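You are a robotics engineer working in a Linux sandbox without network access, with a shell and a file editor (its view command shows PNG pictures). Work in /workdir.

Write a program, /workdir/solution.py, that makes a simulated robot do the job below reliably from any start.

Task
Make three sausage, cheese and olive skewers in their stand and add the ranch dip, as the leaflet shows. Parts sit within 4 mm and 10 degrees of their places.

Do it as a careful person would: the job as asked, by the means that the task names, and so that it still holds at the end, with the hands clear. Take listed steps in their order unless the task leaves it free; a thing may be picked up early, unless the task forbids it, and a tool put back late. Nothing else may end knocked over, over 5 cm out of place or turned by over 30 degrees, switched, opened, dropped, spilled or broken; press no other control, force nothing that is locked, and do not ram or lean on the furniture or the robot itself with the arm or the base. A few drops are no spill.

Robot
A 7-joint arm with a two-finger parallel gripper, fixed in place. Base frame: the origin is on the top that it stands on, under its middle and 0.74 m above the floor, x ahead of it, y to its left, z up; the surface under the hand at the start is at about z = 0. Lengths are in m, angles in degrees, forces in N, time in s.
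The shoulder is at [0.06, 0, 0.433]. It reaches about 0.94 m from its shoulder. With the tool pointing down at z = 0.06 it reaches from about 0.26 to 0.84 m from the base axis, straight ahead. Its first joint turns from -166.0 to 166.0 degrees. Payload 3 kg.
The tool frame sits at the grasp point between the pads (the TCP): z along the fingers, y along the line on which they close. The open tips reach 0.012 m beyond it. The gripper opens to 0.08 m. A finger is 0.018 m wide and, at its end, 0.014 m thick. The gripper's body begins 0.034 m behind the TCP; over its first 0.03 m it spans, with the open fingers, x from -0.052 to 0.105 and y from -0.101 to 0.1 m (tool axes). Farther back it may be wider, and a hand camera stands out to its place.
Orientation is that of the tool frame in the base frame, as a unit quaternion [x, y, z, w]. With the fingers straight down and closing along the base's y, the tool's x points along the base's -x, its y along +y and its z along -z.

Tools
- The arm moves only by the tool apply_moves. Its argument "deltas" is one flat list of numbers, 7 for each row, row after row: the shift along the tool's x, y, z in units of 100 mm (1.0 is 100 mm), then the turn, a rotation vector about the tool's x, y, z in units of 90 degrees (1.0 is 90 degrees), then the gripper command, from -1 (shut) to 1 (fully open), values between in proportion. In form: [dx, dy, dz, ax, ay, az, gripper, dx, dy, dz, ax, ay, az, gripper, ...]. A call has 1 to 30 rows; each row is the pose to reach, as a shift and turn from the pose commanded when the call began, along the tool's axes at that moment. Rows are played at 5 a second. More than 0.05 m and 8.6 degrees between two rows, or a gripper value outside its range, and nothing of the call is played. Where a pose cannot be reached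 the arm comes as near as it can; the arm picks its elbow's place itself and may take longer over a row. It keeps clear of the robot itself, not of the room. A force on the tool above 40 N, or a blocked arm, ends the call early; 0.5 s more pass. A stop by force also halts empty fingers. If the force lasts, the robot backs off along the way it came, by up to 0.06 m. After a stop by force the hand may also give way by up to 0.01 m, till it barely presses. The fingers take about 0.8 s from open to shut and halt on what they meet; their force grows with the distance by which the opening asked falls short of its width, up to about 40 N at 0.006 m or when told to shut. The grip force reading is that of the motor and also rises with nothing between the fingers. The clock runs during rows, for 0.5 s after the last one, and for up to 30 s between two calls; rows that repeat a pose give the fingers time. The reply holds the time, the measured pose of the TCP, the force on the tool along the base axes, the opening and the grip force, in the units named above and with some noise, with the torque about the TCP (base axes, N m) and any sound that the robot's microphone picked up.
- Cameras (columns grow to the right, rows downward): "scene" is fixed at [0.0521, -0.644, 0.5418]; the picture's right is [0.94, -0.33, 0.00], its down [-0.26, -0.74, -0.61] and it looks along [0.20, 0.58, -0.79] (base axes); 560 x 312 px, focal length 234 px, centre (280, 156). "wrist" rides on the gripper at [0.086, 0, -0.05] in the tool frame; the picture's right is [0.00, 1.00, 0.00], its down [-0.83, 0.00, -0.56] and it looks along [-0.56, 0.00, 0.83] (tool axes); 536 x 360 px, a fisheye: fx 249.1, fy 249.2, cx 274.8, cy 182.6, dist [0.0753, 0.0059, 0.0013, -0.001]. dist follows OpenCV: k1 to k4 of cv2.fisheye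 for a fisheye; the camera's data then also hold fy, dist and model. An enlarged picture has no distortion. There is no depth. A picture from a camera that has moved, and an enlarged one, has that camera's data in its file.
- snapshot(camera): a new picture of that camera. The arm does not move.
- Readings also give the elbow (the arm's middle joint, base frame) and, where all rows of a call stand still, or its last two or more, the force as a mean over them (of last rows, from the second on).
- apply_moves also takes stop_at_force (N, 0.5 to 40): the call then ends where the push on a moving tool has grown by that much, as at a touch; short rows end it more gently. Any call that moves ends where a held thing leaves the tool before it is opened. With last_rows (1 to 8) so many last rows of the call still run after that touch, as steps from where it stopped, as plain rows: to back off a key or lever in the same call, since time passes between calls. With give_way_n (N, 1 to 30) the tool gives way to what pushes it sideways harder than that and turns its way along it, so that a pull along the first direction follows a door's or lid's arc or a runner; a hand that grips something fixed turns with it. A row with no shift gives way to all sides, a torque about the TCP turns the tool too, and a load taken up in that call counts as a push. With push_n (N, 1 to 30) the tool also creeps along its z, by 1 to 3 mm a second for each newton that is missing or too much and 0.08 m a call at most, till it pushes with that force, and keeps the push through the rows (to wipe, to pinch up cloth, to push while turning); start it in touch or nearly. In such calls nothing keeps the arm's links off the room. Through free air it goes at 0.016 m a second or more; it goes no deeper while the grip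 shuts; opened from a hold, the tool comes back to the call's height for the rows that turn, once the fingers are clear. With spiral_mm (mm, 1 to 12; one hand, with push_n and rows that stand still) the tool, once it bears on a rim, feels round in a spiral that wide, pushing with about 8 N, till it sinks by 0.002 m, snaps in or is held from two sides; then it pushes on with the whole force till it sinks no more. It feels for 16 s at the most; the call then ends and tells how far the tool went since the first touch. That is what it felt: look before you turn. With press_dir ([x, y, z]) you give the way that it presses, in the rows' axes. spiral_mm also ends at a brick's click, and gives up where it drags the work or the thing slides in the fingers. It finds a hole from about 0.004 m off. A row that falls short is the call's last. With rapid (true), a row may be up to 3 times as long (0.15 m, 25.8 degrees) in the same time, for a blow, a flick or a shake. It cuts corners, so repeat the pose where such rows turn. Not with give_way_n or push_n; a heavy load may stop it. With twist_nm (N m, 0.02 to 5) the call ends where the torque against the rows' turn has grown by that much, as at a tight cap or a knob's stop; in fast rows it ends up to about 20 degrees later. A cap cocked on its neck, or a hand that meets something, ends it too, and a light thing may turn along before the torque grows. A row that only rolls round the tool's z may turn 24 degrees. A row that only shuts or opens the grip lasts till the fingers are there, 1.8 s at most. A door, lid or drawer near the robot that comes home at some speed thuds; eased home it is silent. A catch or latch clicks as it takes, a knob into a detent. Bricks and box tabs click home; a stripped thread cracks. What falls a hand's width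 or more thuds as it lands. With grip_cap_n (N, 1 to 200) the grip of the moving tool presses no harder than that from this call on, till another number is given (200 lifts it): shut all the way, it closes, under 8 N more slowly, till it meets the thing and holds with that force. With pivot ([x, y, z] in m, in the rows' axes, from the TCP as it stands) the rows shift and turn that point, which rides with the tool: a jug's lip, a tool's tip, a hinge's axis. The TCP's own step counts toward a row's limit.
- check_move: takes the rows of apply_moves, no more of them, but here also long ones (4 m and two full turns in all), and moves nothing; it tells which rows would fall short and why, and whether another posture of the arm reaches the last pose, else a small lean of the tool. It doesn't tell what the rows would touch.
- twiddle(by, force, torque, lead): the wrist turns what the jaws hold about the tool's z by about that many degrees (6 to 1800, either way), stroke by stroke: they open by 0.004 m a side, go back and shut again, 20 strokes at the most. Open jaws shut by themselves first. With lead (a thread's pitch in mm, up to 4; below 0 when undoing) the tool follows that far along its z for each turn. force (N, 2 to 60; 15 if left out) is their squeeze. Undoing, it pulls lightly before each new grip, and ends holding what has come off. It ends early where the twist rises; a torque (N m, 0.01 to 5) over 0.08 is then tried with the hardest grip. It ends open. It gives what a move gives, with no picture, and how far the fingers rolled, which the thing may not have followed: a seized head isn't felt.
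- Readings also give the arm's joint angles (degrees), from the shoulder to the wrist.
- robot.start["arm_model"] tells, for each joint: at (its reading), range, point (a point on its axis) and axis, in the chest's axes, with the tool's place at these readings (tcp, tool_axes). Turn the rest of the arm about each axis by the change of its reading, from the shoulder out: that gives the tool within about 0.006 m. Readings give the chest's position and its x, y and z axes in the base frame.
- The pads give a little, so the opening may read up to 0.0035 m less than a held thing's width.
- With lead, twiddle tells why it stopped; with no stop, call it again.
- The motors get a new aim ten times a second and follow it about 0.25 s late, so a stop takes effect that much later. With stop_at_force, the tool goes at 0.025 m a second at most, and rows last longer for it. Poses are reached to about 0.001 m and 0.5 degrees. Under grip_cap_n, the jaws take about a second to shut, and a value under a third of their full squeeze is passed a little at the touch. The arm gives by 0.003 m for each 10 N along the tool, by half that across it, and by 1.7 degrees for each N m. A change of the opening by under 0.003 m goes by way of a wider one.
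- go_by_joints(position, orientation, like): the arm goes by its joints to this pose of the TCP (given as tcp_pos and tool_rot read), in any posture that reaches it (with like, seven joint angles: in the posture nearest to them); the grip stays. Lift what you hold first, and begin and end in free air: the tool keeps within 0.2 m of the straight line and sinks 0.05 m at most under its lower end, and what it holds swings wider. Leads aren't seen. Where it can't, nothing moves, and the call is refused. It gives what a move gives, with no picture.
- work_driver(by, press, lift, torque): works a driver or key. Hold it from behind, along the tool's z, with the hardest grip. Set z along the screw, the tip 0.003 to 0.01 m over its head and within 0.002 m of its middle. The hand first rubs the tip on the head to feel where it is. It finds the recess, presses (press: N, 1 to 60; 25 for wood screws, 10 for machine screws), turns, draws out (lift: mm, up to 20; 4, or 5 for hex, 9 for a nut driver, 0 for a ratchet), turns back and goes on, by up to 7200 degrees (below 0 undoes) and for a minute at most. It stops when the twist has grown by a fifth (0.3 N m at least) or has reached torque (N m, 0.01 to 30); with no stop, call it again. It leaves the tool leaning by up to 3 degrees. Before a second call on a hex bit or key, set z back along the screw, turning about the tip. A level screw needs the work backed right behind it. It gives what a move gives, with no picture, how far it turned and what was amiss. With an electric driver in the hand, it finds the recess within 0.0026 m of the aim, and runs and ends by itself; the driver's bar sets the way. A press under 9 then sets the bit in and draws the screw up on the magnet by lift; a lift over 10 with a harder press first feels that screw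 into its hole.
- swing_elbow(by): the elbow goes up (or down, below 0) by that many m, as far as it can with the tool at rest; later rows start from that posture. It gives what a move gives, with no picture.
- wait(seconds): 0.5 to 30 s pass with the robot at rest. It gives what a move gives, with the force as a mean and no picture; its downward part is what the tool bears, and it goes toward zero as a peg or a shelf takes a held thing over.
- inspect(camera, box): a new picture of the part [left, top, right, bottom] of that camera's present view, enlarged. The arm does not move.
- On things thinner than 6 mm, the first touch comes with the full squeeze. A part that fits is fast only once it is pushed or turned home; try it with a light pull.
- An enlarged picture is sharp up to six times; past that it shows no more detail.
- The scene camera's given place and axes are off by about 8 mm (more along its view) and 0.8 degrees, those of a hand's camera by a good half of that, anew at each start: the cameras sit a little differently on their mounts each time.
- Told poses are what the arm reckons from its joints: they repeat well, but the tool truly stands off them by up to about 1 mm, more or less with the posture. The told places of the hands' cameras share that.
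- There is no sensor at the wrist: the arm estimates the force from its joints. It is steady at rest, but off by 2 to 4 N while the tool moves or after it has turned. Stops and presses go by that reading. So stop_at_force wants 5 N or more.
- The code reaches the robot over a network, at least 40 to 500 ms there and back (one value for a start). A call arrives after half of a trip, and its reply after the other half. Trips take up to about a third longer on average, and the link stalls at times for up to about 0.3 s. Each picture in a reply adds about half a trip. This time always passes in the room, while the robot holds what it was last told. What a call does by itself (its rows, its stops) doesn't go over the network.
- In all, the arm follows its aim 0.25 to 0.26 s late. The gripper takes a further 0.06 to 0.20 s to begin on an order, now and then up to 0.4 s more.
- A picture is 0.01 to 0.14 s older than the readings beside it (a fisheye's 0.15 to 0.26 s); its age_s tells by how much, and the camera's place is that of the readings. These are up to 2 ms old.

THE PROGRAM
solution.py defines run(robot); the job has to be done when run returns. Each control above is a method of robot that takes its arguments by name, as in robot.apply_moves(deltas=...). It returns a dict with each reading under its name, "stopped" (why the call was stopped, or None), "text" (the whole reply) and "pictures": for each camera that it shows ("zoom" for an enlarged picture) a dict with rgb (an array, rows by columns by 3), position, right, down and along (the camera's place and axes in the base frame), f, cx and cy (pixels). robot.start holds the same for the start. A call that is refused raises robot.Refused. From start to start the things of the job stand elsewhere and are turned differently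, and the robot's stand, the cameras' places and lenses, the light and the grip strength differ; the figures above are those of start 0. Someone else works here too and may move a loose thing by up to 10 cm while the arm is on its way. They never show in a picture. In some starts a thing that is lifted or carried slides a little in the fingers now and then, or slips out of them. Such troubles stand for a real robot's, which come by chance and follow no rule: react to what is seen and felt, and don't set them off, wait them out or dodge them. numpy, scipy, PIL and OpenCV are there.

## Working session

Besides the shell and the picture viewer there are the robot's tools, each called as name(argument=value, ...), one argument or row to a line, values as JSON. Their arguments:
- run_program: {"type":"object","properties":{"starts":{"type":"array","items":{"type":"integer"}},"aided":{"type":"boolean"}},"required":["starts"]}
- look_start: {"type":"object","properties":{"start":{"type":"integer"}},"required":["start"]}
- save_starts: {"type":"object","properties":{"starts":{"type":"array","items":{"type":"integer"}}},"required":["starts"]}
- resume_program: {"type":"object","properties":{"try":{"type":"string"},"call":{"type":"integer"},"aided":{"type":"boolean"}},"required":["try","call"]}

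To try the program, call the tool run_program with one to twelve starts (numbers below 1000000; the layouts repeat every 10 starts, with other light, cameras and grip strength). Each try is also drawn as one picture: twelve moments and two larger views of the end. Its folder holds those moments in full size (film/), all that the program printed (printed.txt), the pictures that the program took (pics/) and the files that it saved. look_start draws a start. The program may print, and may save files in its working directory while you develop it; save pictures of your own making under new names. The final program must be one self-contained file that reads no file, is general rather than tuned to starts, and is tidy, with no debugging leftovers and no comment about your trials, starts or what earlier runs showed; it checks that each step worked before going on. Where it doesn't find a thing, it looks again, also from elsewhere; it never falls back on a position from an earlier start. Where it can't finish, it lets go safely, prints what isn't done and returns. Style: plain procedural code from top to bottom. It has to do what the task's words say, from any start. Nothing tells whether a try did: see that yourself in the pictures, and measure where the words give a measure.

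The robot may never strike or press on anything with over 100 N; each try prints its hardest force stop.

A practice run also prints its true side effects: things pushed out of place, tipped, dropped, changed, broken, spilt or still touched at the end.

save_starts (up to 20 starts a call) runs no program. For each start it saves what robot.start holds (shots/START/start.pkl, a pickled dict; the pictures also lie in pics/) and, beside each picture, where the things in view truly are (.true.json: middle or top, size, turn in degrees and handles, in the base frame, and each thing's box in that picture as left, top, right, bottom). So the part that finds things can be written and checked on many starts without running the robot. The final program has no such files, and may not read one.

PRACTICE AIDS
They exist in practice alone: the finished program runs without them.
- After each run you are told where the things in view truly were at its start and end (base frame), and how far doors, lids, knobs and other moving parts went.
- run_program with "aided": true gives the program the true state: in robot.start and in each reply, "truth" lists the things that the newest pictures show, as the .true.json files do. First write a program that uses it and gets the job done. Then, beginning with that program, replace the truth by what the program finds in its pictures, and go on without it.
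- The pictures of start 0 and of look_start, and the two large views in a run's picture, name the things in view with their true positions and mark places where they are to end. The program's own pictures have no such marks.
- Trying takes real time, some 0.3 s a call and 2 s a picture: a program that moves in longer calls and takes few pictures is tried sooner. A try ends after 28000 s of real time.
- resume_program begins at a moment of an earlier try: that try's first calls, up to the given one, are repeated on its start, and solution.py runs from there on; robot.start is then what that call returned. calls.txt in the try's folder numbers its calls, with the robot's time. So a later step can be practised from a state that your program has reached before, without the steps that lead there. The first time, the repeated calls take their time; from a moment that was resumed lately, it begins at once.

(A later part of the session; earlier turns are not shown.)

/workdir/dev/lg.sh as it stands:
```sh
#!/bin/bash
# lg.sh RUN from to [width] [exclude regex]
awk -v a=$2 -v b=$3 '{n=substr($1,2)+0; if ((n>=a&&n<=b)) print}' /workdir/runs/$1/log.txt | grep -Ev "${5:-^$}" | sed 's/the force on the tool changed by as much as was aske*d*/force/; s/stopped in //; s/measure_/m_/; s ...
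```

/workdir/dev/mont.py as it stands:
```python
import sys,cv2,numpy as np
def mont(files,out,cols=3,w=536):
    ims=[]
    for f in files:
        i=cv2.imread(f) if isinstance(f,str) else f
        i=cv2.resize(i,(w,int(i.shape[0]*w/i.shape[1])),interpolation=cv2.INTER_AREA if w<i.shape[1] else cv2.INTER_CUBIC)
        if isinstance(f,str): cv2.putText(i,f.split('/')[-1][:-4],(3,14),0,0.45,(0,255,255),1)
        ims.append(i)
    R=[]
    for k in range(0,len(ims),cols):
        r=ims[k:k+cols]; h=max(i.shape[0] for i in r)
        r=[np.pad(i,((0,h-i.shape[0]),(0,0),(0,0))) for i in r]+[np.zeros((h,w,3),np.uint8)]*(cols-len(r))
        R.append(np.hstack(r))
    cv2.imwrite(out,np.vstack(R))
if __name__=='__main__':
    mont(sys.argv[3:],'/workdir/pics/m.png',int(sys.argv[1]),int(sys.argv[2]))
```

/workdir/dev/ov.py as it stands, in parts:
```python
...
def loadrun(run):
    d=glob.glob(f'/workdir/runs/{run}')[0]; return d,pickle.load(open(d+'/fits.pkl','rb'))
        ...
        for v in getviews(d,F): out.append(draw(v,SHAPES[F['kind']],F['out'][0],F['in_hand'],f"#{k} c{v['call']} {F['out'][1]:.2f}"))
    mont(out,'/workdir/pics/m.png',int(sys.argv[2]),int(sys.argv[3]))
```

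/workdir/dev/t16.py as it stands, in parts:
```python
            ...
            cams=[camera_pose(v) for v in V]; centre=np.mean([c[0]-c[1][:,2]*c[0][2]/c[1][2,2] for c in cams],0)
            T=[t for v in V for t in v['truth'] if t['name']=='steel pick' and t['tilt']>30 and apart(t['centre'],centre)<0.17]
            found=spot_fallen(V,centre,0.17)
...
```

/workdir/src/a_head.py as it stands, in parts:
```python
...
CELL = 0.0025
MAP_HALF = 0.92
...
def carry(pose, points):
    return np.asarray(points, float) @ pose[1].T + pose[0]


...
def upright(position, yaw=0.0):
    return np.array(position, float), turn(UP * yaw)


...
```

```bash
cd /workdir && X="settle|OVER|measure_block|fit_pick|m_again|measure_again|fit_seated|HELD|measure_opening"; dev/lg.sh 024_start48 55 440 200 "$X" | grep -v "spot_fallen\|BY JOINTS" | head -60; echo ....;  dev/lg.sh 024_start45 55 345 200 "$X" | grep -v "BY JOINTS" | head -50
```

```text
56 TOOK pick [-70.744, 0.358, 0.136, -14.798, 0.006, -0.162] [-25.3, 19.3, -32.5, 156.7, 55.7, 12.2, -25.8] 0.003
60 LET GO pick [ 0.3705 -0.3557 0.0537] tcp z 0.0874
61 INJECTED WALL DROP
61 PRINT Trouble: injected.
75 SPOT FALLEN [[0.367, -0.316, 0.002], [0.365, -0.271, 0.022]]
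84 FALLEN None fit#30 s=0.21 t 90.1 err [-0.6 -1.3 -1.5] tilt 90 | fit#42 s=0.20 t 89.8 err [-0.7 -1.5 -1.3] true yaw -179.0 tilt 90
92 FALLEN None fit#51 s=0.15 t 92.1 err [-0.2 45.9 19. ] tilt 90 | fit#60 s=0.16 t 87.9 err [ 0.2 18.3 18.4] true yaw -179.0 tilt 90
106 SPOT FALLEN [[0.376, -0.015, 0.002], [0.367, -0.269, 0.005]]
117 FALLEN None fit#69 s=0.18 t 90.2 err [ 8.400e+00 2.969e+02 -1.000e-01] tilt 90 | fit#76 s=0.20 t 89.8 err [ 8.100e+00 2.967e+02 -1.000e-01] true yaw -179.0 tilt 90
127 FALLEN None fit#81 s=0.09 t 91.8 err [-2.8 62. 1.2] tilt 90 | fit#94 s=0.14 t 88.4 err [-2.7 55.8 1.4] true yaw -179.0 tilt 90
140 SPOT FALLEN [[0.317, -0.015, 0.003], [0.29, -0.022, 0.016], [0.304, -0.03, 0.032]]
148 FALLEN None fit#105 s=0.10 t 88.1 err [160.1 241.1 -52.7] tilt 2 | fit#116 s=0.12 t 91.9 err [157.8 241.7 -52.9] true yaw -87.0 tilt 2
157 FALLEN None fit#121 s=0.08 t 83.5 err [132.6 238.9 -39.4] tilt 2 | fit#132 s=0.08 t 96.5 err [118. 238.9 -41. ] true yaw -87.0 tilt 2
165 FALLEN None fit#142 s=0.07 t 97.9 err [143.4 235.6 -23.2] tilt 2 | fit#151 s=0.09 t 82.4 err [116.7 236.2 -26.4] true yaw -87.0 tilt 2
178 SPOT FALLEN [[0.286, -0.261, -0.001]]
187 FALLEN None fit#159 s=0.14 t 91.2 err [-84.6 60.8 -0.8] tilt 90 | fit#169 s=0.14 t 88.7 err [-84.6 60.8 -1.2] true yaw -179.0 tilt 90
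199 SPOT FALLEN []
212 SPOT FALLEN []
212 PRINT Trouble: the fallen pick was not found.
227 SPOT FALLEN [[0.367, -0.317, 0.002], [0.368, -0.312, 0.018]]
236 FALLEN (array([ 0.369 , -0.3137, 0.0018]), 90) fit#179 s=0.22 t 90.6 err [-1. -1.7 -1.6] tilt 90 | fit#188 s=0.21 t 89.0 err [-0.9 -1.5 -1.3] true yaw -179.0 tilt 90
236 FALLEN GRASPS [ 0.369 -0.314 0.002] axis [-0.04 1. -0. ] 0 []
236 MAKE ROOM False False
236 PRINT Trouble: there was no room to grasp the pick.
241 GRASPS pick [ 0.173 -0.299 0.057] 40 [[273.935, 10.0, 0.0, 0.0], [288.935, 10.0, 0.0, 0.0]]
250 TOOK pick [-68.959, 0.321, 0.136, -16.969, 9.987, -0.051] [-67.5, 11.3, -0.5, 162.0, 10.8, 16.6, 7.3] 0.003
260 stop: row 21: force [0.3267, -0.2341, 0.0935] F [1.4, 0.5, -0.3] gap 0.003
261 stop: row 3: force [0.3267, -0.2342, 0.0935] F [-0.3, 0.0, -0.1] gap 0.003
262 LET GO pick [ 0.3246 -0.235 0.0597] tcp z 0.0934
268 GRASPS pick [ 0.171 -0.258 0.057] 40 [[288.911, 10.0, 0.0, 0.0], [303.911, 10.0, 0.0, 0.0]]
277 TOOK pick [-66.435, 0.281, 0.135, -4.762, 10.056, -0.144] [-62.4, 8.4, -2.8, 168.5, 6.2, 13.0, -0.2] 0.003
289 stop: row 6: force [0.3269, -0.2915, 0.1154] F [0.9, -0.8, 1.7] gap 0.003
290 stop: row 4: force [0.3271, -0.2916, 0.1154] F [0.8, 0.5, 0.0] gap 0.003
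298 stop: row 6: force [0.3257, -0.2928, 0.1153] F [1.6, -0.8, 2.3] gap 0.003
299 stop: row 4: force [0.3257, -0.2928, 0.1153] F [0.5, 0.5, 0.3] gap 0.003
305 stop: row 20: force [0.326, -0.2912, 0.0934] F [-0.9, -1.1, 2.0] gap 0.003
306 stop: row 5: force [0.3256, -0.2916, 0.0934] F [-0.5, 0.2, 0.0] gap 0.003
307 LET GO pick [ 0.3244 -0.2898 0.0603] tcp z 0.0933
321 SPOT FALLEN [[0.367, -0.31, 0.003]]
329 FALLEN None fit#250 s=0.19 t 89.0 err [0.6 2. 1.8] tilt 90 | fit#257 s=0.19 t 90.6 err [0.4 1.9 1.7] true yaw -179.0 tilt 90
341 SPOT FALLEN [[0.371, -0.016, 0.003], [0.405, -0.104, 0.003], [0.368, -0.263, 0.005]]
351 FALLEN None fit#272 s=0.19 t 89.7 err [ 53.2 221.7 -58.9] tilt 2 | fit#278 s=0.16 t 89.9 err [ 53.5 221.8 -59. ] true yaw 0.0 tilt 2
360 FALLEN (array([ 0.4071, -0.1093, 0.0018]), 90) fit#287 s=0.23 t 90.0 err [ 82.1 127.7 -58.5] tilt 2 | fit#293 s=0.18 t 89.7 err [ 81.7 126.9 -58.2] true yaw 0.0 tilt 2
360 FALLEN GRASPS [ 0.407 -0.109 0.002] axis [-0. 1. 0.] 0 []
360 MAKE ROOM False False
360 PRINT Trouble: there was no room to grasp the pick.
374 SPOT FALLEN [[0.365, -0.017, 0.005]]
384 FALLEN None fit#306 s=0.18 t 90.8 err [ 49. 220.1 -54.2] tilt 2 | fit#311 s=0.15 t 90.0 err [ 53.9 220. -54.3] true yaw 0.0 tilt 2
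386 stop: row 28: the force on the tool passed its limit at 40 N (the [0.6033, -0.0644, 0.1974] F [1.3, 3.7, 2.4] gap 0.0129
386 PRINT Trouble: the hand was stopped on its way (row 28: the force on the tool passed its limit at 40 N (the readings are from after the stop); the commanded pose is now the measured one).
399 SPOT FALLEN [[0.342, -0.015, 0.002]]
408 FALLEN None fit#320 s=0.09 t 89.7 err [ -2. 221.8 -61.7] tilt 2 | fit#330 s=0.10 t 90.1 err [ 30.1 221.7 -61.7] true yaw 0.0 tilt 2
410 stop: row 27: the force on the tool passed its limit at 40 N (the [0.6026, -0.0612, 0.1973] F [-0.8, 3.1, 0.6] gap 0.0129
410 PRINT Trouble: the hand was stopped on its way (row 27: the force on the tool passed its limit at 40 N (the readings are from after the stop); the commanded pose is now the measured one).
423 SPOT FALLEN [[0.376, -0.015, 0.002]]
432 FALLEN None fit#340 s=0.18 t 90.6 err [ 53.3 222.2 -58.5] tilt 2 | fit#348 s=0.18 t 90.3 err [ 50.8 222. -58.5] true yaw 0.0 tilt 2
434 stop: row 11: the force on the tool passed its limit at 40 N (the [0.5955, -0.0663, 0.2008] F [-1.0, 4.0, 1.5] gap 0.0129
434 PRINT Trouble: the hand was stopped on its way (row 11: the force on the tool passed its limit at 40 N (the readings are from after the stop); the commanded pose is now the measured one).
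....
56 TOOK pick [-67.461, 0.339, 0.136, -28.623, 10.062, -0.21] [-0.1, 27.9, -56.2, 154.2, 61.4, 33.9, -17.3] 0.0027
60 LET GO pick [ 0.3771 -0.3228 0.0541] tcp z 0.0864
61 INJECTED WALL DROP
61 PRINT Trouble: injected.
75 fit#25 spot_fallen pick s=0.47 at [ 0.3713 -0.2764 0.0015] d=1.3 t 90.2 err [-1.7 5.6 -0.5] tilt 90
75 fit#26 spot_fallen pick s=0.41 at [ 0.3731 -0.2632 0.0155] d=1.9 t 90.3 err [ 0.1 18.8 13.5] tilt 90
75 SPOT FALLEN [[0.371, -0.276, 0.001], [0.373, -0.263, 0.015]]
83 FALLEN None fit#30 s=0.14 t 90.3 err [-2.7 -1. -1. ] tilt 90 | fit#40 s=0.15 t 89.4 err [-2.4 -0.9 -1.1] true yaw -176.0 tilt 90
93 FALLEN None fit#46 s=0.16 t 89.3 err [ 2. 1.8 11.6] tilt 90 | fit#59 s=0.19 t 90.7 err [ 1.9 1.7 12. ] true yaw -176.0 tilt 90
107 fit#61 spot_fallen pick s=0.52 at [ 0.3689 -0.2487 0.0072] d=1.0 t 90.6 err [-4.1 33.3 5.2] tilt 90
107 SPOT FALLEN [[0.369, -0.249, 0.007]]
117 FALLEN None fit#70 s=0.13 t 91.0 err [-2.9 54.1 5.9] tilt 90 | fit#78 s=0.17 t 89.5 err [-1.2 3.1 5.2] true yaw -176.0 tilt 90
132 fit#79 spot_fallen pick s=0.65 at [0.305 0.0349 0.0046] d=2.3 t 87.7 err [110. 267.9 -53.4] tilt 2
132 fit#80 spot_fallen pick s=0.54 at [0.2811 0.0298 0.013 ] d=6.4 t 90.8 err [ 86.1 262.8 -45. ] tilt 2
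132 fit#81 spot_fallen pick s=0.42 at [0.2988 0.0109 0.0472] d=1.5 t 76.5 err [103.8 243.9 -10.8] tilt 2
132 fit#82 spot_fallen pick s=0.43 at [0.2908 0.0198 0.0316] d=0.9 t 80.0 err [ 95.8 252.8 -26.4] tilt 2
132 fit#83 spot_fallen pick s=0.45 at [0.2766 0.0061 0.0561] d=2.2 t 123.7 err [ 81.6 239.1 -1.9] tilt 2
132 SPOT FALLEN [[0.305, 0.035, 0.005], [0.281, 0.03, 0.013], [0.277, 0.006, 0.056]]
140 FALLEN None fit#86 s=0.15 t 88.5 err [121.9 267.2 -55.3] tilt 2 | fit#96 s=0.13 t 91.5 err [106.3 267.1 -55.9] true yaw -96.0 tilt 2
149 FALLEN None fit#106 s=0.14 t 90.3 err [ 89.2 265.7 -41.2] tilt 2 | fit#110 s=0.13 t 89.8 err [108.1 265.4 -41.1] true yaw -96.0 tilt 2
157 FALLEN None fit#125 s=0.06 t 123.9 err [ 94.4 233.5 7.1] tilt 2 | fit#128 s=0.04 t 56.2 err [ 94.6 234.3 7.1] true yaw -96.0 tilt 2
171 fit#135 spot_fallen pick s=0.51 at [ 0.2883 -0.2367 0.0028] d=1.5 t 85.9 err [ 93.3 -3.7 -55.2] tilt 2
171 SPOT FALLEN [[0.288, -0.237, 0.003]]
179 FALLEN None fit#143 s=0.13 t 86.7 err [ 91. 11.7 -55.2] tilt 2 | fit#147 s=0.14 t 93.2 err [ 91.1 11.8 -54.9] true yaw -96.0 tilt 2
191 fit#153 spot_fallen pick s=0.35 at [ 0.4209 -0.3667 0.0509] d=2.9 t 54.8 err [230.9 -93.7 -7.1] tilt 2
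191 SPOT FALLEN [[0.421, -0.367, 0.051]]
201 FALLEN None fit#155 s=0.17 t 54.8 err [ 26.8 -94.5 64.5] tilt 90 | fit#170 s=0.15 t 124.7 err [ 27.1 -94.6 65.2] true yaw -176.0 tilt 90
216 SPOT FALLEN []
216 PRINT Trouble: the fallen pick was not found.
231 fit#171 spot_fallen pick s=0.48 at [ 0.3721 -0.2846 0.0028] d=1.0 t 91.5 err [-0.9 -2.6 0.8] tilt 90
231 fit#172 spot_fallen pick s=0.39 at [ 0.3702 -0.2481 0.02 ] d=1.6 t 95.5 err [-2.8 33.9 18. ] tilt 90
231 SPOT FALLEN [[0.372, -0.285, 0.003], [0.37, -0.248, 0.02]]
240 FALLEN (array([ 0.3747, -0.2799, 0.0018]), 90) fit#177 s=0.23 t 90.8 err [1.7 2.1 0.1] tilt 90 | fit#186 s=0.19 t 89.5 err [ 1.6 1.4 -0.1] true yaw -176.0 tilt 90
240 FALLEN GRASPS [ 0.375 -0.28 0.002] axis [-0.06 1. -0. ] 0 []
249 MAKE ROOM True False
249 PRINT Trouble: there was no room to grasp the pick.
253 GRASPS pick [ 0.192 -0.272 0.057] 40 [[263.696, 10.0, 0.0, 0.0], [278.696, 10.0, 0.0, 0.0]]
262 TOOK pick [-63.94, 0.304, 0.136, -32.34, 10.002, 0.183] [-49.9, 10.5, -9.7, 164.2, 30.6, 15.5, 6.6] 0.0027
271 stop: row 21: force [0.3086, -0.2056, 0.0941] F [0.6, 0.4, 0.8] gap 0.0027
272 stop: row 5: force [0.3086, -0.2054, 0.0941] F [0.3, 0.7, -0.9] gap 0.0027
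273 LET GO pick [ 0.3077 -0.2051 0.0605] tcp z 0.094
279 GRASPS pick [ 0.197 -0.233 0.057] 40 [[323.979, 10.0, 0.0, 0.0], [308.979, 10.0, 0.0, 0.0]]
288 TOOK pick [-59.372, 0.269, 0.136, 23.346, 10.235, -0.07] [-40.5, 7.7, -17.8, 170.8, -8.2, 11.5, -14.2] 0.0027
297 stop: row 21: force [0.3106, -0.2613, 0.094] F [-0.8, -1.0, -0.3] gap 0.0027
298 stop: row 5: force [0.3106, -0.2613, 0.094] F [0.3, 1.0, 0.7] gap 0.0027
299 LET GO pick [ 0.3102 -0.2604 0.0602] tcp z 0.0939
313 fit#239 spot_fallen pick s=0.58 at [ 0.3738 -0.2819 0.0008] d=3.3 t 89.9 err [ 0.8 0.1 -1.2] tilt 90
313 SPOT FALLEN [[0.374, -0.282, 0.001]]
321 FALLEN (array([ 0.3744, -0.2813, 0.0018]), 90) fit#245 s=0.34 t 89.7 err [ 1.4 0.7 -2.3] tilt 90 | fit#254 s=0.43 t 90.3 err [ 1.4 0.7 -2.3] true yaw -176.0 tilt 90
321 FALLEN GRASPS [ 0.374 -0.281 0.002] axis [-0.05 1. -0. ] 0 []
```

```bash
cd /workdir && dev/lg.sh 024_start43 55 440 170 | grep "FALLEN\|PRINT" | head -24; echo; grep -h " FALLEN " runs/01[678]_*/log.txt runs/023*/log.txt | grep -v "GRASPS\|SPOT" | sed 's/array//; s/true yaw [-0-9.]* //g; s/fit#[0-9]* //g' | cut -c1-170; dev/lg.sh 024_start45 240 250 200
```

```text
61 PRINT Trouble: injected.
75 SPOT FALLEN [[0.434, -0.034, 0.013]]
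84 FALLEN None fit#31 s=0.18 t 90.4 err [-41.7 -51.3 7.5] tilt 90 | fit#36 s=0.17 t 90.0 err [-42.2 -51.1 7.9] true yaw -40.0 tilt 90
96 SPOT FALLEN [[0.275, 0.248, 0.012]]
106 FALLEN None fit#50 s=0.14 t 77.1 err [ -8.7 353.8 -49.2] tilt 2 | fit#60 s=0.13 t 103.3 err [-28.7 329. -42.1] true yaw -30.0 tilt 2
120 SPOT FALLEN [[0.213, 0.187, 0.008], [0.218, 0.179, 0.025]]
128 FALLEN None fit#65 s=0.12 t 97.0 err [-68.7 294.8 -51.2] tilt 2 | fit#79 s=0.12 t 82.9 err [-63.4 299.7 -52.2] true yaw -30.0 tilt 2
136 FALLEN None fit#84 s=0.09 t 84.2 err [-74.9 279.7 -31.9] tilt 2 | fit#93 s=0.11 t 95.8 err [-74.5 280.2 -32.2] true yaw -30.0 tilt 2
149 SPOT FALLEN [[0.462, -0.003, 0.006]]
159 FALLEN None fit#104 s=0.20 t 89.1 err [ 0.2 -3.6 4.1] tilt 90 | fit#110 s=0.21 t 90.3 err [ 0.1 -3.7 4.2] true yaw -40.0 tilt 90
172 SPOT FALLEN []
172 PRINT Trouble: the fallen pick was not found.
187 SPOT FALLEN [[0.44, -0.027, 0.013]]
196 FALLEN None fit#120 s=0.17 t 89.9 err [-31.7 -40.5 11.6] tilt 90 | fit#129 s=0.13 t 90.1 err [-33. -42.4 11.6] true yaw -40.0 tilt 90
209 SPOT FALLEN [[0.277, 0.252, 0.007]]
218 FALLEN None fit#136 s=0.14 t 89.5 err [ -8.3 355.7 -52. ] tilt 2 | fit#146 s=0.17 t 90.8 err [-12.9 351.2 -52.1] true yaw -30.0 tilt 2
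230 SPOT FALLEN [[0.213, 0.185, 0.01], [0.214, 0.175, 0.025]]
240 FALLEN None fit#159 s=0.12 t 87.1 err [-75.4 287.8 -48.4] tilt 2 | fit#163 s=0.12 t 92.8 err [-68.2 295.2 -49.1] true yaw -30.0 tilt 2
248 FALLEN None fit#175 s=0.09 t 117.4 err [-76.3 272.1 -30.7] tilt 2 | fit#183 s=0.06 t 62.5 err [-74.3 274.8 -32.5] true yaw -30.0 tilt 2
260 SPOT FALLEN []
273 SPOT FALLEN []
273 PRINT Trouble: the fallen pick was not found.
340 SPOT FALLEN [[0.453, -0.012, 0.012]]
350 FALLEN None fit#244 s=0.17 t 90.1 err [-33.3 -42.1 7.9] tilt 90 | fit#246 s=0.17 t 89.3 err [-29.3 -36.6 8.4] true yaw -40.0 tilt 90

[74 164s] FALLEN (([ 0.1936, -0.375 ,  0.0018]), 90) s=0.31 t 90.5 err [-1.4 -0.  -1.8] tilt 90 | s=0.27 t 89.6 err [-0.8  0.1 -1.9] tilt 90
[98 212s] FALLEN (([ 0.194 , -0.3749,  0.0018]), 90) s=0.34 t 90.4 err [-1.   0.1 -2.1] tilt 90 | s=0.27 t 89.8 err [-0.6  0.2 -2.5] tilt 90
[162 336s] FALLEN (([ 0.2679, -0.2954,  0.0018]), 90) s=0.37 t 89.8 err [-2.   0.7 -2. ] tilt 90 | s=0.47 t 89.9 err [-1.1  0.6 -1.8] tilt 90
[198 413s] FALLEN (([ 0.1305, -0.3054,  0.0221]), 67) s=0.40 t 67.2 err [-0.5  0.6 -1.6] tilt 67 | s=0.25 t 112.8 err [-2.3  0.3 -2.5] tilt 67
[244 510s] FALLEN (([ 0.1939, -0.3747,  0.0018]), 90) s=0.30 t 89.9 err [-0.8  0.4 -2. ] tilt 90 | s=0.33 t 90.3 err [-1.1  0.3 -2. ] tilt 90
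[266 562s] FALLEN (([ 0.1948, -0.3754,  0.0018]), 90) s=0.31 t 86.1 err [ 0.  -0.4  0. ] tilt 90 | s=0.33 t 92.9 err [-0.2 -0.4  0.3] tilt 90
[287 608s] FALLEN (([ 0.1939, -0.375 ,  0.0018]), 90) s=0.31 t 90.7 err [-1.1 -0.  -1.8] tilt 90 | s=0.28 t 89.6 err [-0.9  0.1 -1.9] tilt 90
[309 656s] FALLEN (([ 0.194 , -0.3747,  0.0018]), 90) s=0.29 t 89.6 err [-0.9  0.4 -1.9] tilt 90 | s=0.34 t 90.5 err [-1.   0.3 -1.4] tilt 90
[330 702s] FALLEN (([ 0.1936, -0.3747,  0.0018]), 90) s=0.35 t 90.1 err [-1.4  0.3 -2.2] tilt 90 | s=0.30 t 90.0 err [-1.1  0.3 -2. ] tilt 90
[354 750s] FALLEN (([ 0.1936, -0.3748,  0.0018]), 90) s=0.33 t 90.2 err [-1.4  0.2 -2. ] tilt 90 | s=0.28 t 90.0 err [-1.1  0.2 -2. ] tilt 90
[378 797s] FALLEN (([ 0.1938, -0.3749,  0.0018]), 90) s=0.33 t 90.4 err [-1.2  0.1 -2. ] tilt 90 | s=0.29 t 89.9 err [-1.   0.3 -2.1] tilt 90
[403 851s] FALLEN (([ 0.1937, -0.3749,  0.0018]), 90) s=0.28 t 89.5 err [-0.9  0.3 -2. ] tilt 90 | s=0.32 t 90.7 err [-1.3  0.1 -1.9] tilt 90
[425 898s] FALLEN (([ 0.194 , -0.375 ,  0.0018]), 90) s=0.32 t 90.5 err [-1.  -0.  -1.7] tilt 90 | s=0.28 t 89.9 err [-0.8  0.2 -1.9] tilt 90
[449 946s] FALLEN (([ 0.1938, -0.3749,  0.0018]), 90) s=0.33 t 90.3 err [-1.2  0.1 -1.9] tilt 90 | s=0.29 t 89.7 err [-0.9  0.2 -1.8] tilt 90
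[473 994s] FALLEN (([ 0.1937, -0.375 ,  0.0018]), 90) s=0.32 t 90.4 err [-1.3  0.  -2.3] tilt 90 | s=0.28 t 89.6 err [-0.9  0.1 -2.2] tilt 90
[498 1049s] FALLEN (([ 0.1939, -0.3745,  0.0018]), 90) s=0.31 t 89.6 err [-0.7  0.5 -1.9] tilt 90 | s=0.34 t 90.4 err [-1.1  0.5 -2.1] tilt 90
[520 1095s] FALLEN (([ 0.194 , -0.3747,  0.0017]), 90) s=0.32 t 89.9 err [-1.   0.3 -1.7] tilt 90 | s=0.28 t 90.1 err [-0.9  0.3 -2. ] tilt 90
[544 1144s] FALLEN (([ 0.1939, -0.3746,  0.0018]), 90) s=0.33 t 90.0 err [-1.1  0.4 -1.8] tilt 90 | s=0.27 t 89.6 err [-0.9  0.2 -1.8] tilt 90
[74 180s] FALLEN (([ 0.2401, -0.2583,  0.0018]), 90) s=0.35 t 89.8 err [ 0.5 -1.3 -1.4] tilt 90 | s=0.47 t 90.6 err [ 1.1 -1.3 -1.6] tilt 90
[103 248s] FALLEN (([ 0.2417, -0.259 ,  0.0018]), 90) s=0.34 t 89.0 err [ 0.6 -1.  -2.2] tilt 90 | s=0.44 t 90.7 err [ 0.7 -1.  -2.1] tilt 90
[138 333s] FALLEN (([ 0.0315, -0.38  ,  0.0018]), 90) s=0.40 t 89.0 err [ 0.4 -1.  -1.9] tilt 90 | s=0.42 t 90.5 err [ 0.5 -1.  -2.4] tilt 90
[175 428s] FALLEN (([ 0.2772, -0.4039,  0.0266]), 62) s=0.51 t 61.8 err [ 0.2 -0.9 -1.1] tilt 62 | s=0.25 t 117.8 err [ 0.3 -1.1 -0.9] tilt 62
[257 599s] FALLEN (([ 0.1767, -0.2977,  0.0268]), 90) s=0.28 t 89.0 err [ 0.9 -0.4 -2.2] tilt 90 | s=0.40 t 90.3 err [ 0.7 -0.7 -1.7] tilt 90
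[294 697s] FALLEN (([ 0.2719, -0.433 ,  0.026 ]), 62) s=0.24 t 117.4 err [-0.4 -1.  -0.9] tilt 63 | s=0.52 t 62.4 err [-0.1 -1.  -0.7] tilt 63
[365 842s] FALLEN (([ 0.372 , -0.2575,  0.0318]), 90) s=0.31 t 90.3 err [ 1.  -1.5 -2.8] tilt 90 | s=0.29 t 89.9 err [ 0.8 -1.5 -2.7] tilt 90
[401 927s] FALLEN (([ 0.2673, -0.4323,  0.0243]), 65) s=0.48 t 64.6 err [ 0.3 -1.3 -0.1] tilt 65 | s=0.23 t 115.3 err [ 0.3 -1.3 -0.2] tilt 65
[521 1172s] FALLEN (([ 0.3477, -0.3722,  0.0318]), 90) s=0.27 t 90.1 err [ 0.4 -1.2 -1.2] tilt 90 | s=0.45 t 89.0 err [ 0.7 -1.2 -2.3] tilt 90
[557 1256s] FALLEN (([ 0.273 , -0.4334,  0.0264]), 62) s=0.57 t 62.0 err [ 0.  -0.4 -1.1] tilt 62 | s=0.24 t 117.8 err [-0.2 -0.4 -1.2] tilt 62
[629 1405s] FALLEN (([ 0.3728, -0.3398,  0.0318]), 90) s=0.45 t 89.4 err [-0.2 -0.8 -1.1] tilt 90 | s=0.33 t 89.6 err [-0.1 -0.7 -0.7] tilt 90
[667 1502s] FALLEN (([ 0.1339, -0.3355,  0.0219]), 67) s=0.26 t 112.3 err [ 1.  -0.8 -0.9] tilt 68 | s=0.39 t 67.5 err [-0.1 -0.5 -0.6] tilt 68
[75 160s] FALLEN None s=0.12 t 89.3 err [-148.5  -25.5  -32.7] tilt 2 | s=0.12 t 89.5 err [-140.7   24.2   23.3] tilt 90
[85 186s] FALLEN None s=0.09 t 45.5 err [-14.9  -2.8  23.2] tilt 90 | s=0.08 t 134.5 err [-15.3  -2.8  23.4] tilt 90
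[122 261s] FALLEN None s=0.03 t 83.6 err [113.  222.5 -10.9] tilt 2 | s=0.03 t 96.3 err [131.1 221.5  -8.7] tilt 2
[131 283s] FALLEN None s=0.05 t 40.1 err [-26.1 -21.4 -46.8] tilt 2 | s=0.05 t 139.8 err [-24.7 -20.5 -45. ] tilt 2
[139 297s] FALLEN None s=0.04 t 106.0 err [ 72.8 222.6 -12.4] tilt 2 | s=0.06 t 74.0 err [116.6 213.8   0.4] tilt 2
[147 313s] FALLEN None s=0.09 t 138.7 err [-18.4 -28.7 -17.8] tilt 2 | s=0.08 t 41.5 err [-19.2 -29.6 -18.6] tilt 2
[170 360s] FALLEN None s=0.06 t 41.7 err [-47.3  16.3  39.7] tilt 90 | s=0.07 t 138.8 err [-41.7  12.2  32.3] tilt 90
[193 410s] FALLEN None s=0.19 t 89.9 err [-100.6  -54.8   26.8] tilt 90 | s=0.15 t 90.4 err [-100.6  -55.2   26.8] tilt 90
[229 480s] FALLEN None s=0.07 t 137.4 err [ 214.  -287.4   70. ] tilt 90 | s=0.05 t 43.2 err [ 222.1 -300.3   55. ] tilt 90
[252 530s] FALLEN None s=0.12 t 89.3 err [-144.2   30.9   23.5] tilt 90 | s=0.11 t 89.7 err [-140.6  -58.4  -32.5] tilt 2
[261 551s] FALLEN None s=0.07 t 42.8 err [-2.6  2.5 25.1] tilt 90 | s=0.08 t 137.0 err [ 4.3  5.3 32.7] tilt 90
[297 627s] FALLEN None s=0.08 t 80.7 err [111.2 207.4   4.6] tilt 2 | s=0.04 t 99.2 err [100.3 208.4   3.2] tilt 2
[305 645s] FALLEN None s=0.03 t 85.6 err [111.6 222.1 -11.3] tilt 2 | s=0.03 t 94.3 err [111.5 221.6 -11.3] tilt 2
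[314 663s] FALLEN None s=0.04 t 139.9 err [-14.2 -12.7 -28.7] tilt 2 | s=0.05 t 40.1 err [-13.8 -12.5 -28. ] tilt 2
[338 717s] FALLEN None s=0.07 t 43.9 err [-43.8  14.4  36.5] tilt 90 | s=0.07 t 135.9 err [-43.9  14.2  36.9] tilt 90
[360 762s] FALLEN None s=0.14 t 84.8 err [-97.7 -53.9  21.5] tilt 90 | s=0.14 t 94.5 err [-97.7 -54.   21.4] tilt 90
[394 830s] FALLEN None s=0.05 t 41.9 err [ 239.4 -319.2   26.7] tilt 90 | s=0.07 t 138.4 err [ 221.7 -292.7   62. ] tilt 90
[459 940s] FALLEN (([ 0.0564, -0.335 ,  0.0018]), 90) s=0.33 t 90.0 err [ 0.9 -1.6 -1.6] tilt 90 | s=0.48 t 89.9 err [-0.6 -1.  -2.1] tilt 90
[495 1014s] FALLEN (([ 0.187 , -0.3143,  0.0228]), 66) s=0.28 t 113.6 err [ 1.1  0.2 -1.9] tilt 66 | s=0.47 t 66.4 err [-1.  -0.3 -0.9] tilt 66
[579 1172s] FALLEN (([ 0.1561, -0.3781,  0.0061]), 85) s=0.32 t 85.2 err [ 0.1 -2.1  1.7] tilt 90 | s=0.25 t 95.1 err [-0.5 -2.2  1.4] tilt 90
[615 1254s] FALLEN (([ 0.1182, -0.3333,  0.0197]), 70) s=0.27 t 110.4 err [-1.2 -0.5 -1.3] tilt 70 | s=0.48 t 70.0 err [-0.8 -0.3 -0.8] tilt 70
[649 1327s] FALLEN (([ 0.164 , -0.3778,  0.0017]), 90) s=0.34 t 90.0 err [-1.8 -0.7 -2.6] tilt 90 | s=0.44 t 90.1 err [-1.  -0.8 -2. ] tilt 90
[686 1402s] FALLEN (([ 0.1199, -0.3009,  0.0226]), 67) s=0.52 t 66.6 err [-0.1  0.1 -0.9] tilt 66 | s=0.28 t 112.9 err [-0.3  0.2 -1.3] tilt 66
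[87 193s] FALLEN (([ 0.418 , -0.3787,  0.0318]), 90) s=0.45 t 89.6 err [ 0.   0.3 -1.6] tilt 90 | s=0.25 t 89.7 err [-0.3  0.1 -2. ] tilt 90
[125 282s] FALLEN (([ 0.3781, -0.3347,  0.0269]), 61) s=0.48 t 61.4 err [ 0.1  1.3 -0.8] tilt 61 | s=0.29 t 118.8 err [ 0.1  1.6 -1.7] tilt 61
240 FALLEN (array([ 0.3747, -0.2799, 0.0018]), 90) fit#177 s=0.23 t 90.8 err [1.7 2.1 0.1] tilt 90 | fit#186 s=0.19 t 89.5 err [ 1.6 1.4 -0.1] true yaw -176.0 tilt 90
240 FALLEN GRASPS [ 0.375 -0.28 0.002] axis [-0.06 1. -0. ] 0 []
249 fit#190 m_block stand s=0.69 at [ 0.311 -0.2906 0.015 ] d=0.6 t 0.0 err [1. 0.4 0. ] tilt 0
249 MAKE ROOM True False
249 PRINT Trouble: there was no room to grasp the pick.
```

```bash
cd /workdir && cat > dev/maps.py <<'E'
"""python3 dev/maps.py RUN... -> pics/m.png: maps with the true leaflet outline"""
from ov import *
ims=[]
for r in sys.argv[1:]:
    d,P=loadrun(r); M={k:v.astype(float) for k,v in P['maps'].items()}
    im=np.full(M['tall'].shape+(3,),255,np.uint8)
    for k,c in (('flat',(200,200,0)),('low',(0,160,255)),('tall',(150,150,150))): im[M[k]<0]=c
    seen={}
    for f in P['fits']:
        for v in f['views']:
            for t in v.get('truth') or []: seen.setdefault((t['name'],round(t['centre'][0],1),round(t['centre'][1],1)),t)
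    for t in seen.values():
        if t['name'] in('steel pick',): continue
        c=carry(upright(t['centre'],t['yaw']),np.array([[-1,-1,0],[-1,1,0],[1,1,0],[1,-1,0]])*np.array(t['size'])/2)
        cv2.polylines(im,[((c[:,1::-1]+MAP_HALF)/CELL).astype(np.int32)],True,(0,0,255),1)
    im=im[::-1,::-1][:520].copy(); cv2.putText(im,r,(5,510),0,0.7,(0,0,0),2); ims.append(im)
mont(ims,'/workdir/pics/m.png',min(len(ims),3),560)
E
python3 dev/maps.py 024_start48 024_start45 024_start43 023_start40 021_start36 019_start39 && ls runs/024_start48/film | head -20
```

```text
00_0s.png
01_56s.png
02_107s.png
03_162s.png
04_252s.png
05_362s.png
06_516s.png
07_710s.png
08_992s.png
09_1159s.png
10_1358s.png
11_1510s.png
```

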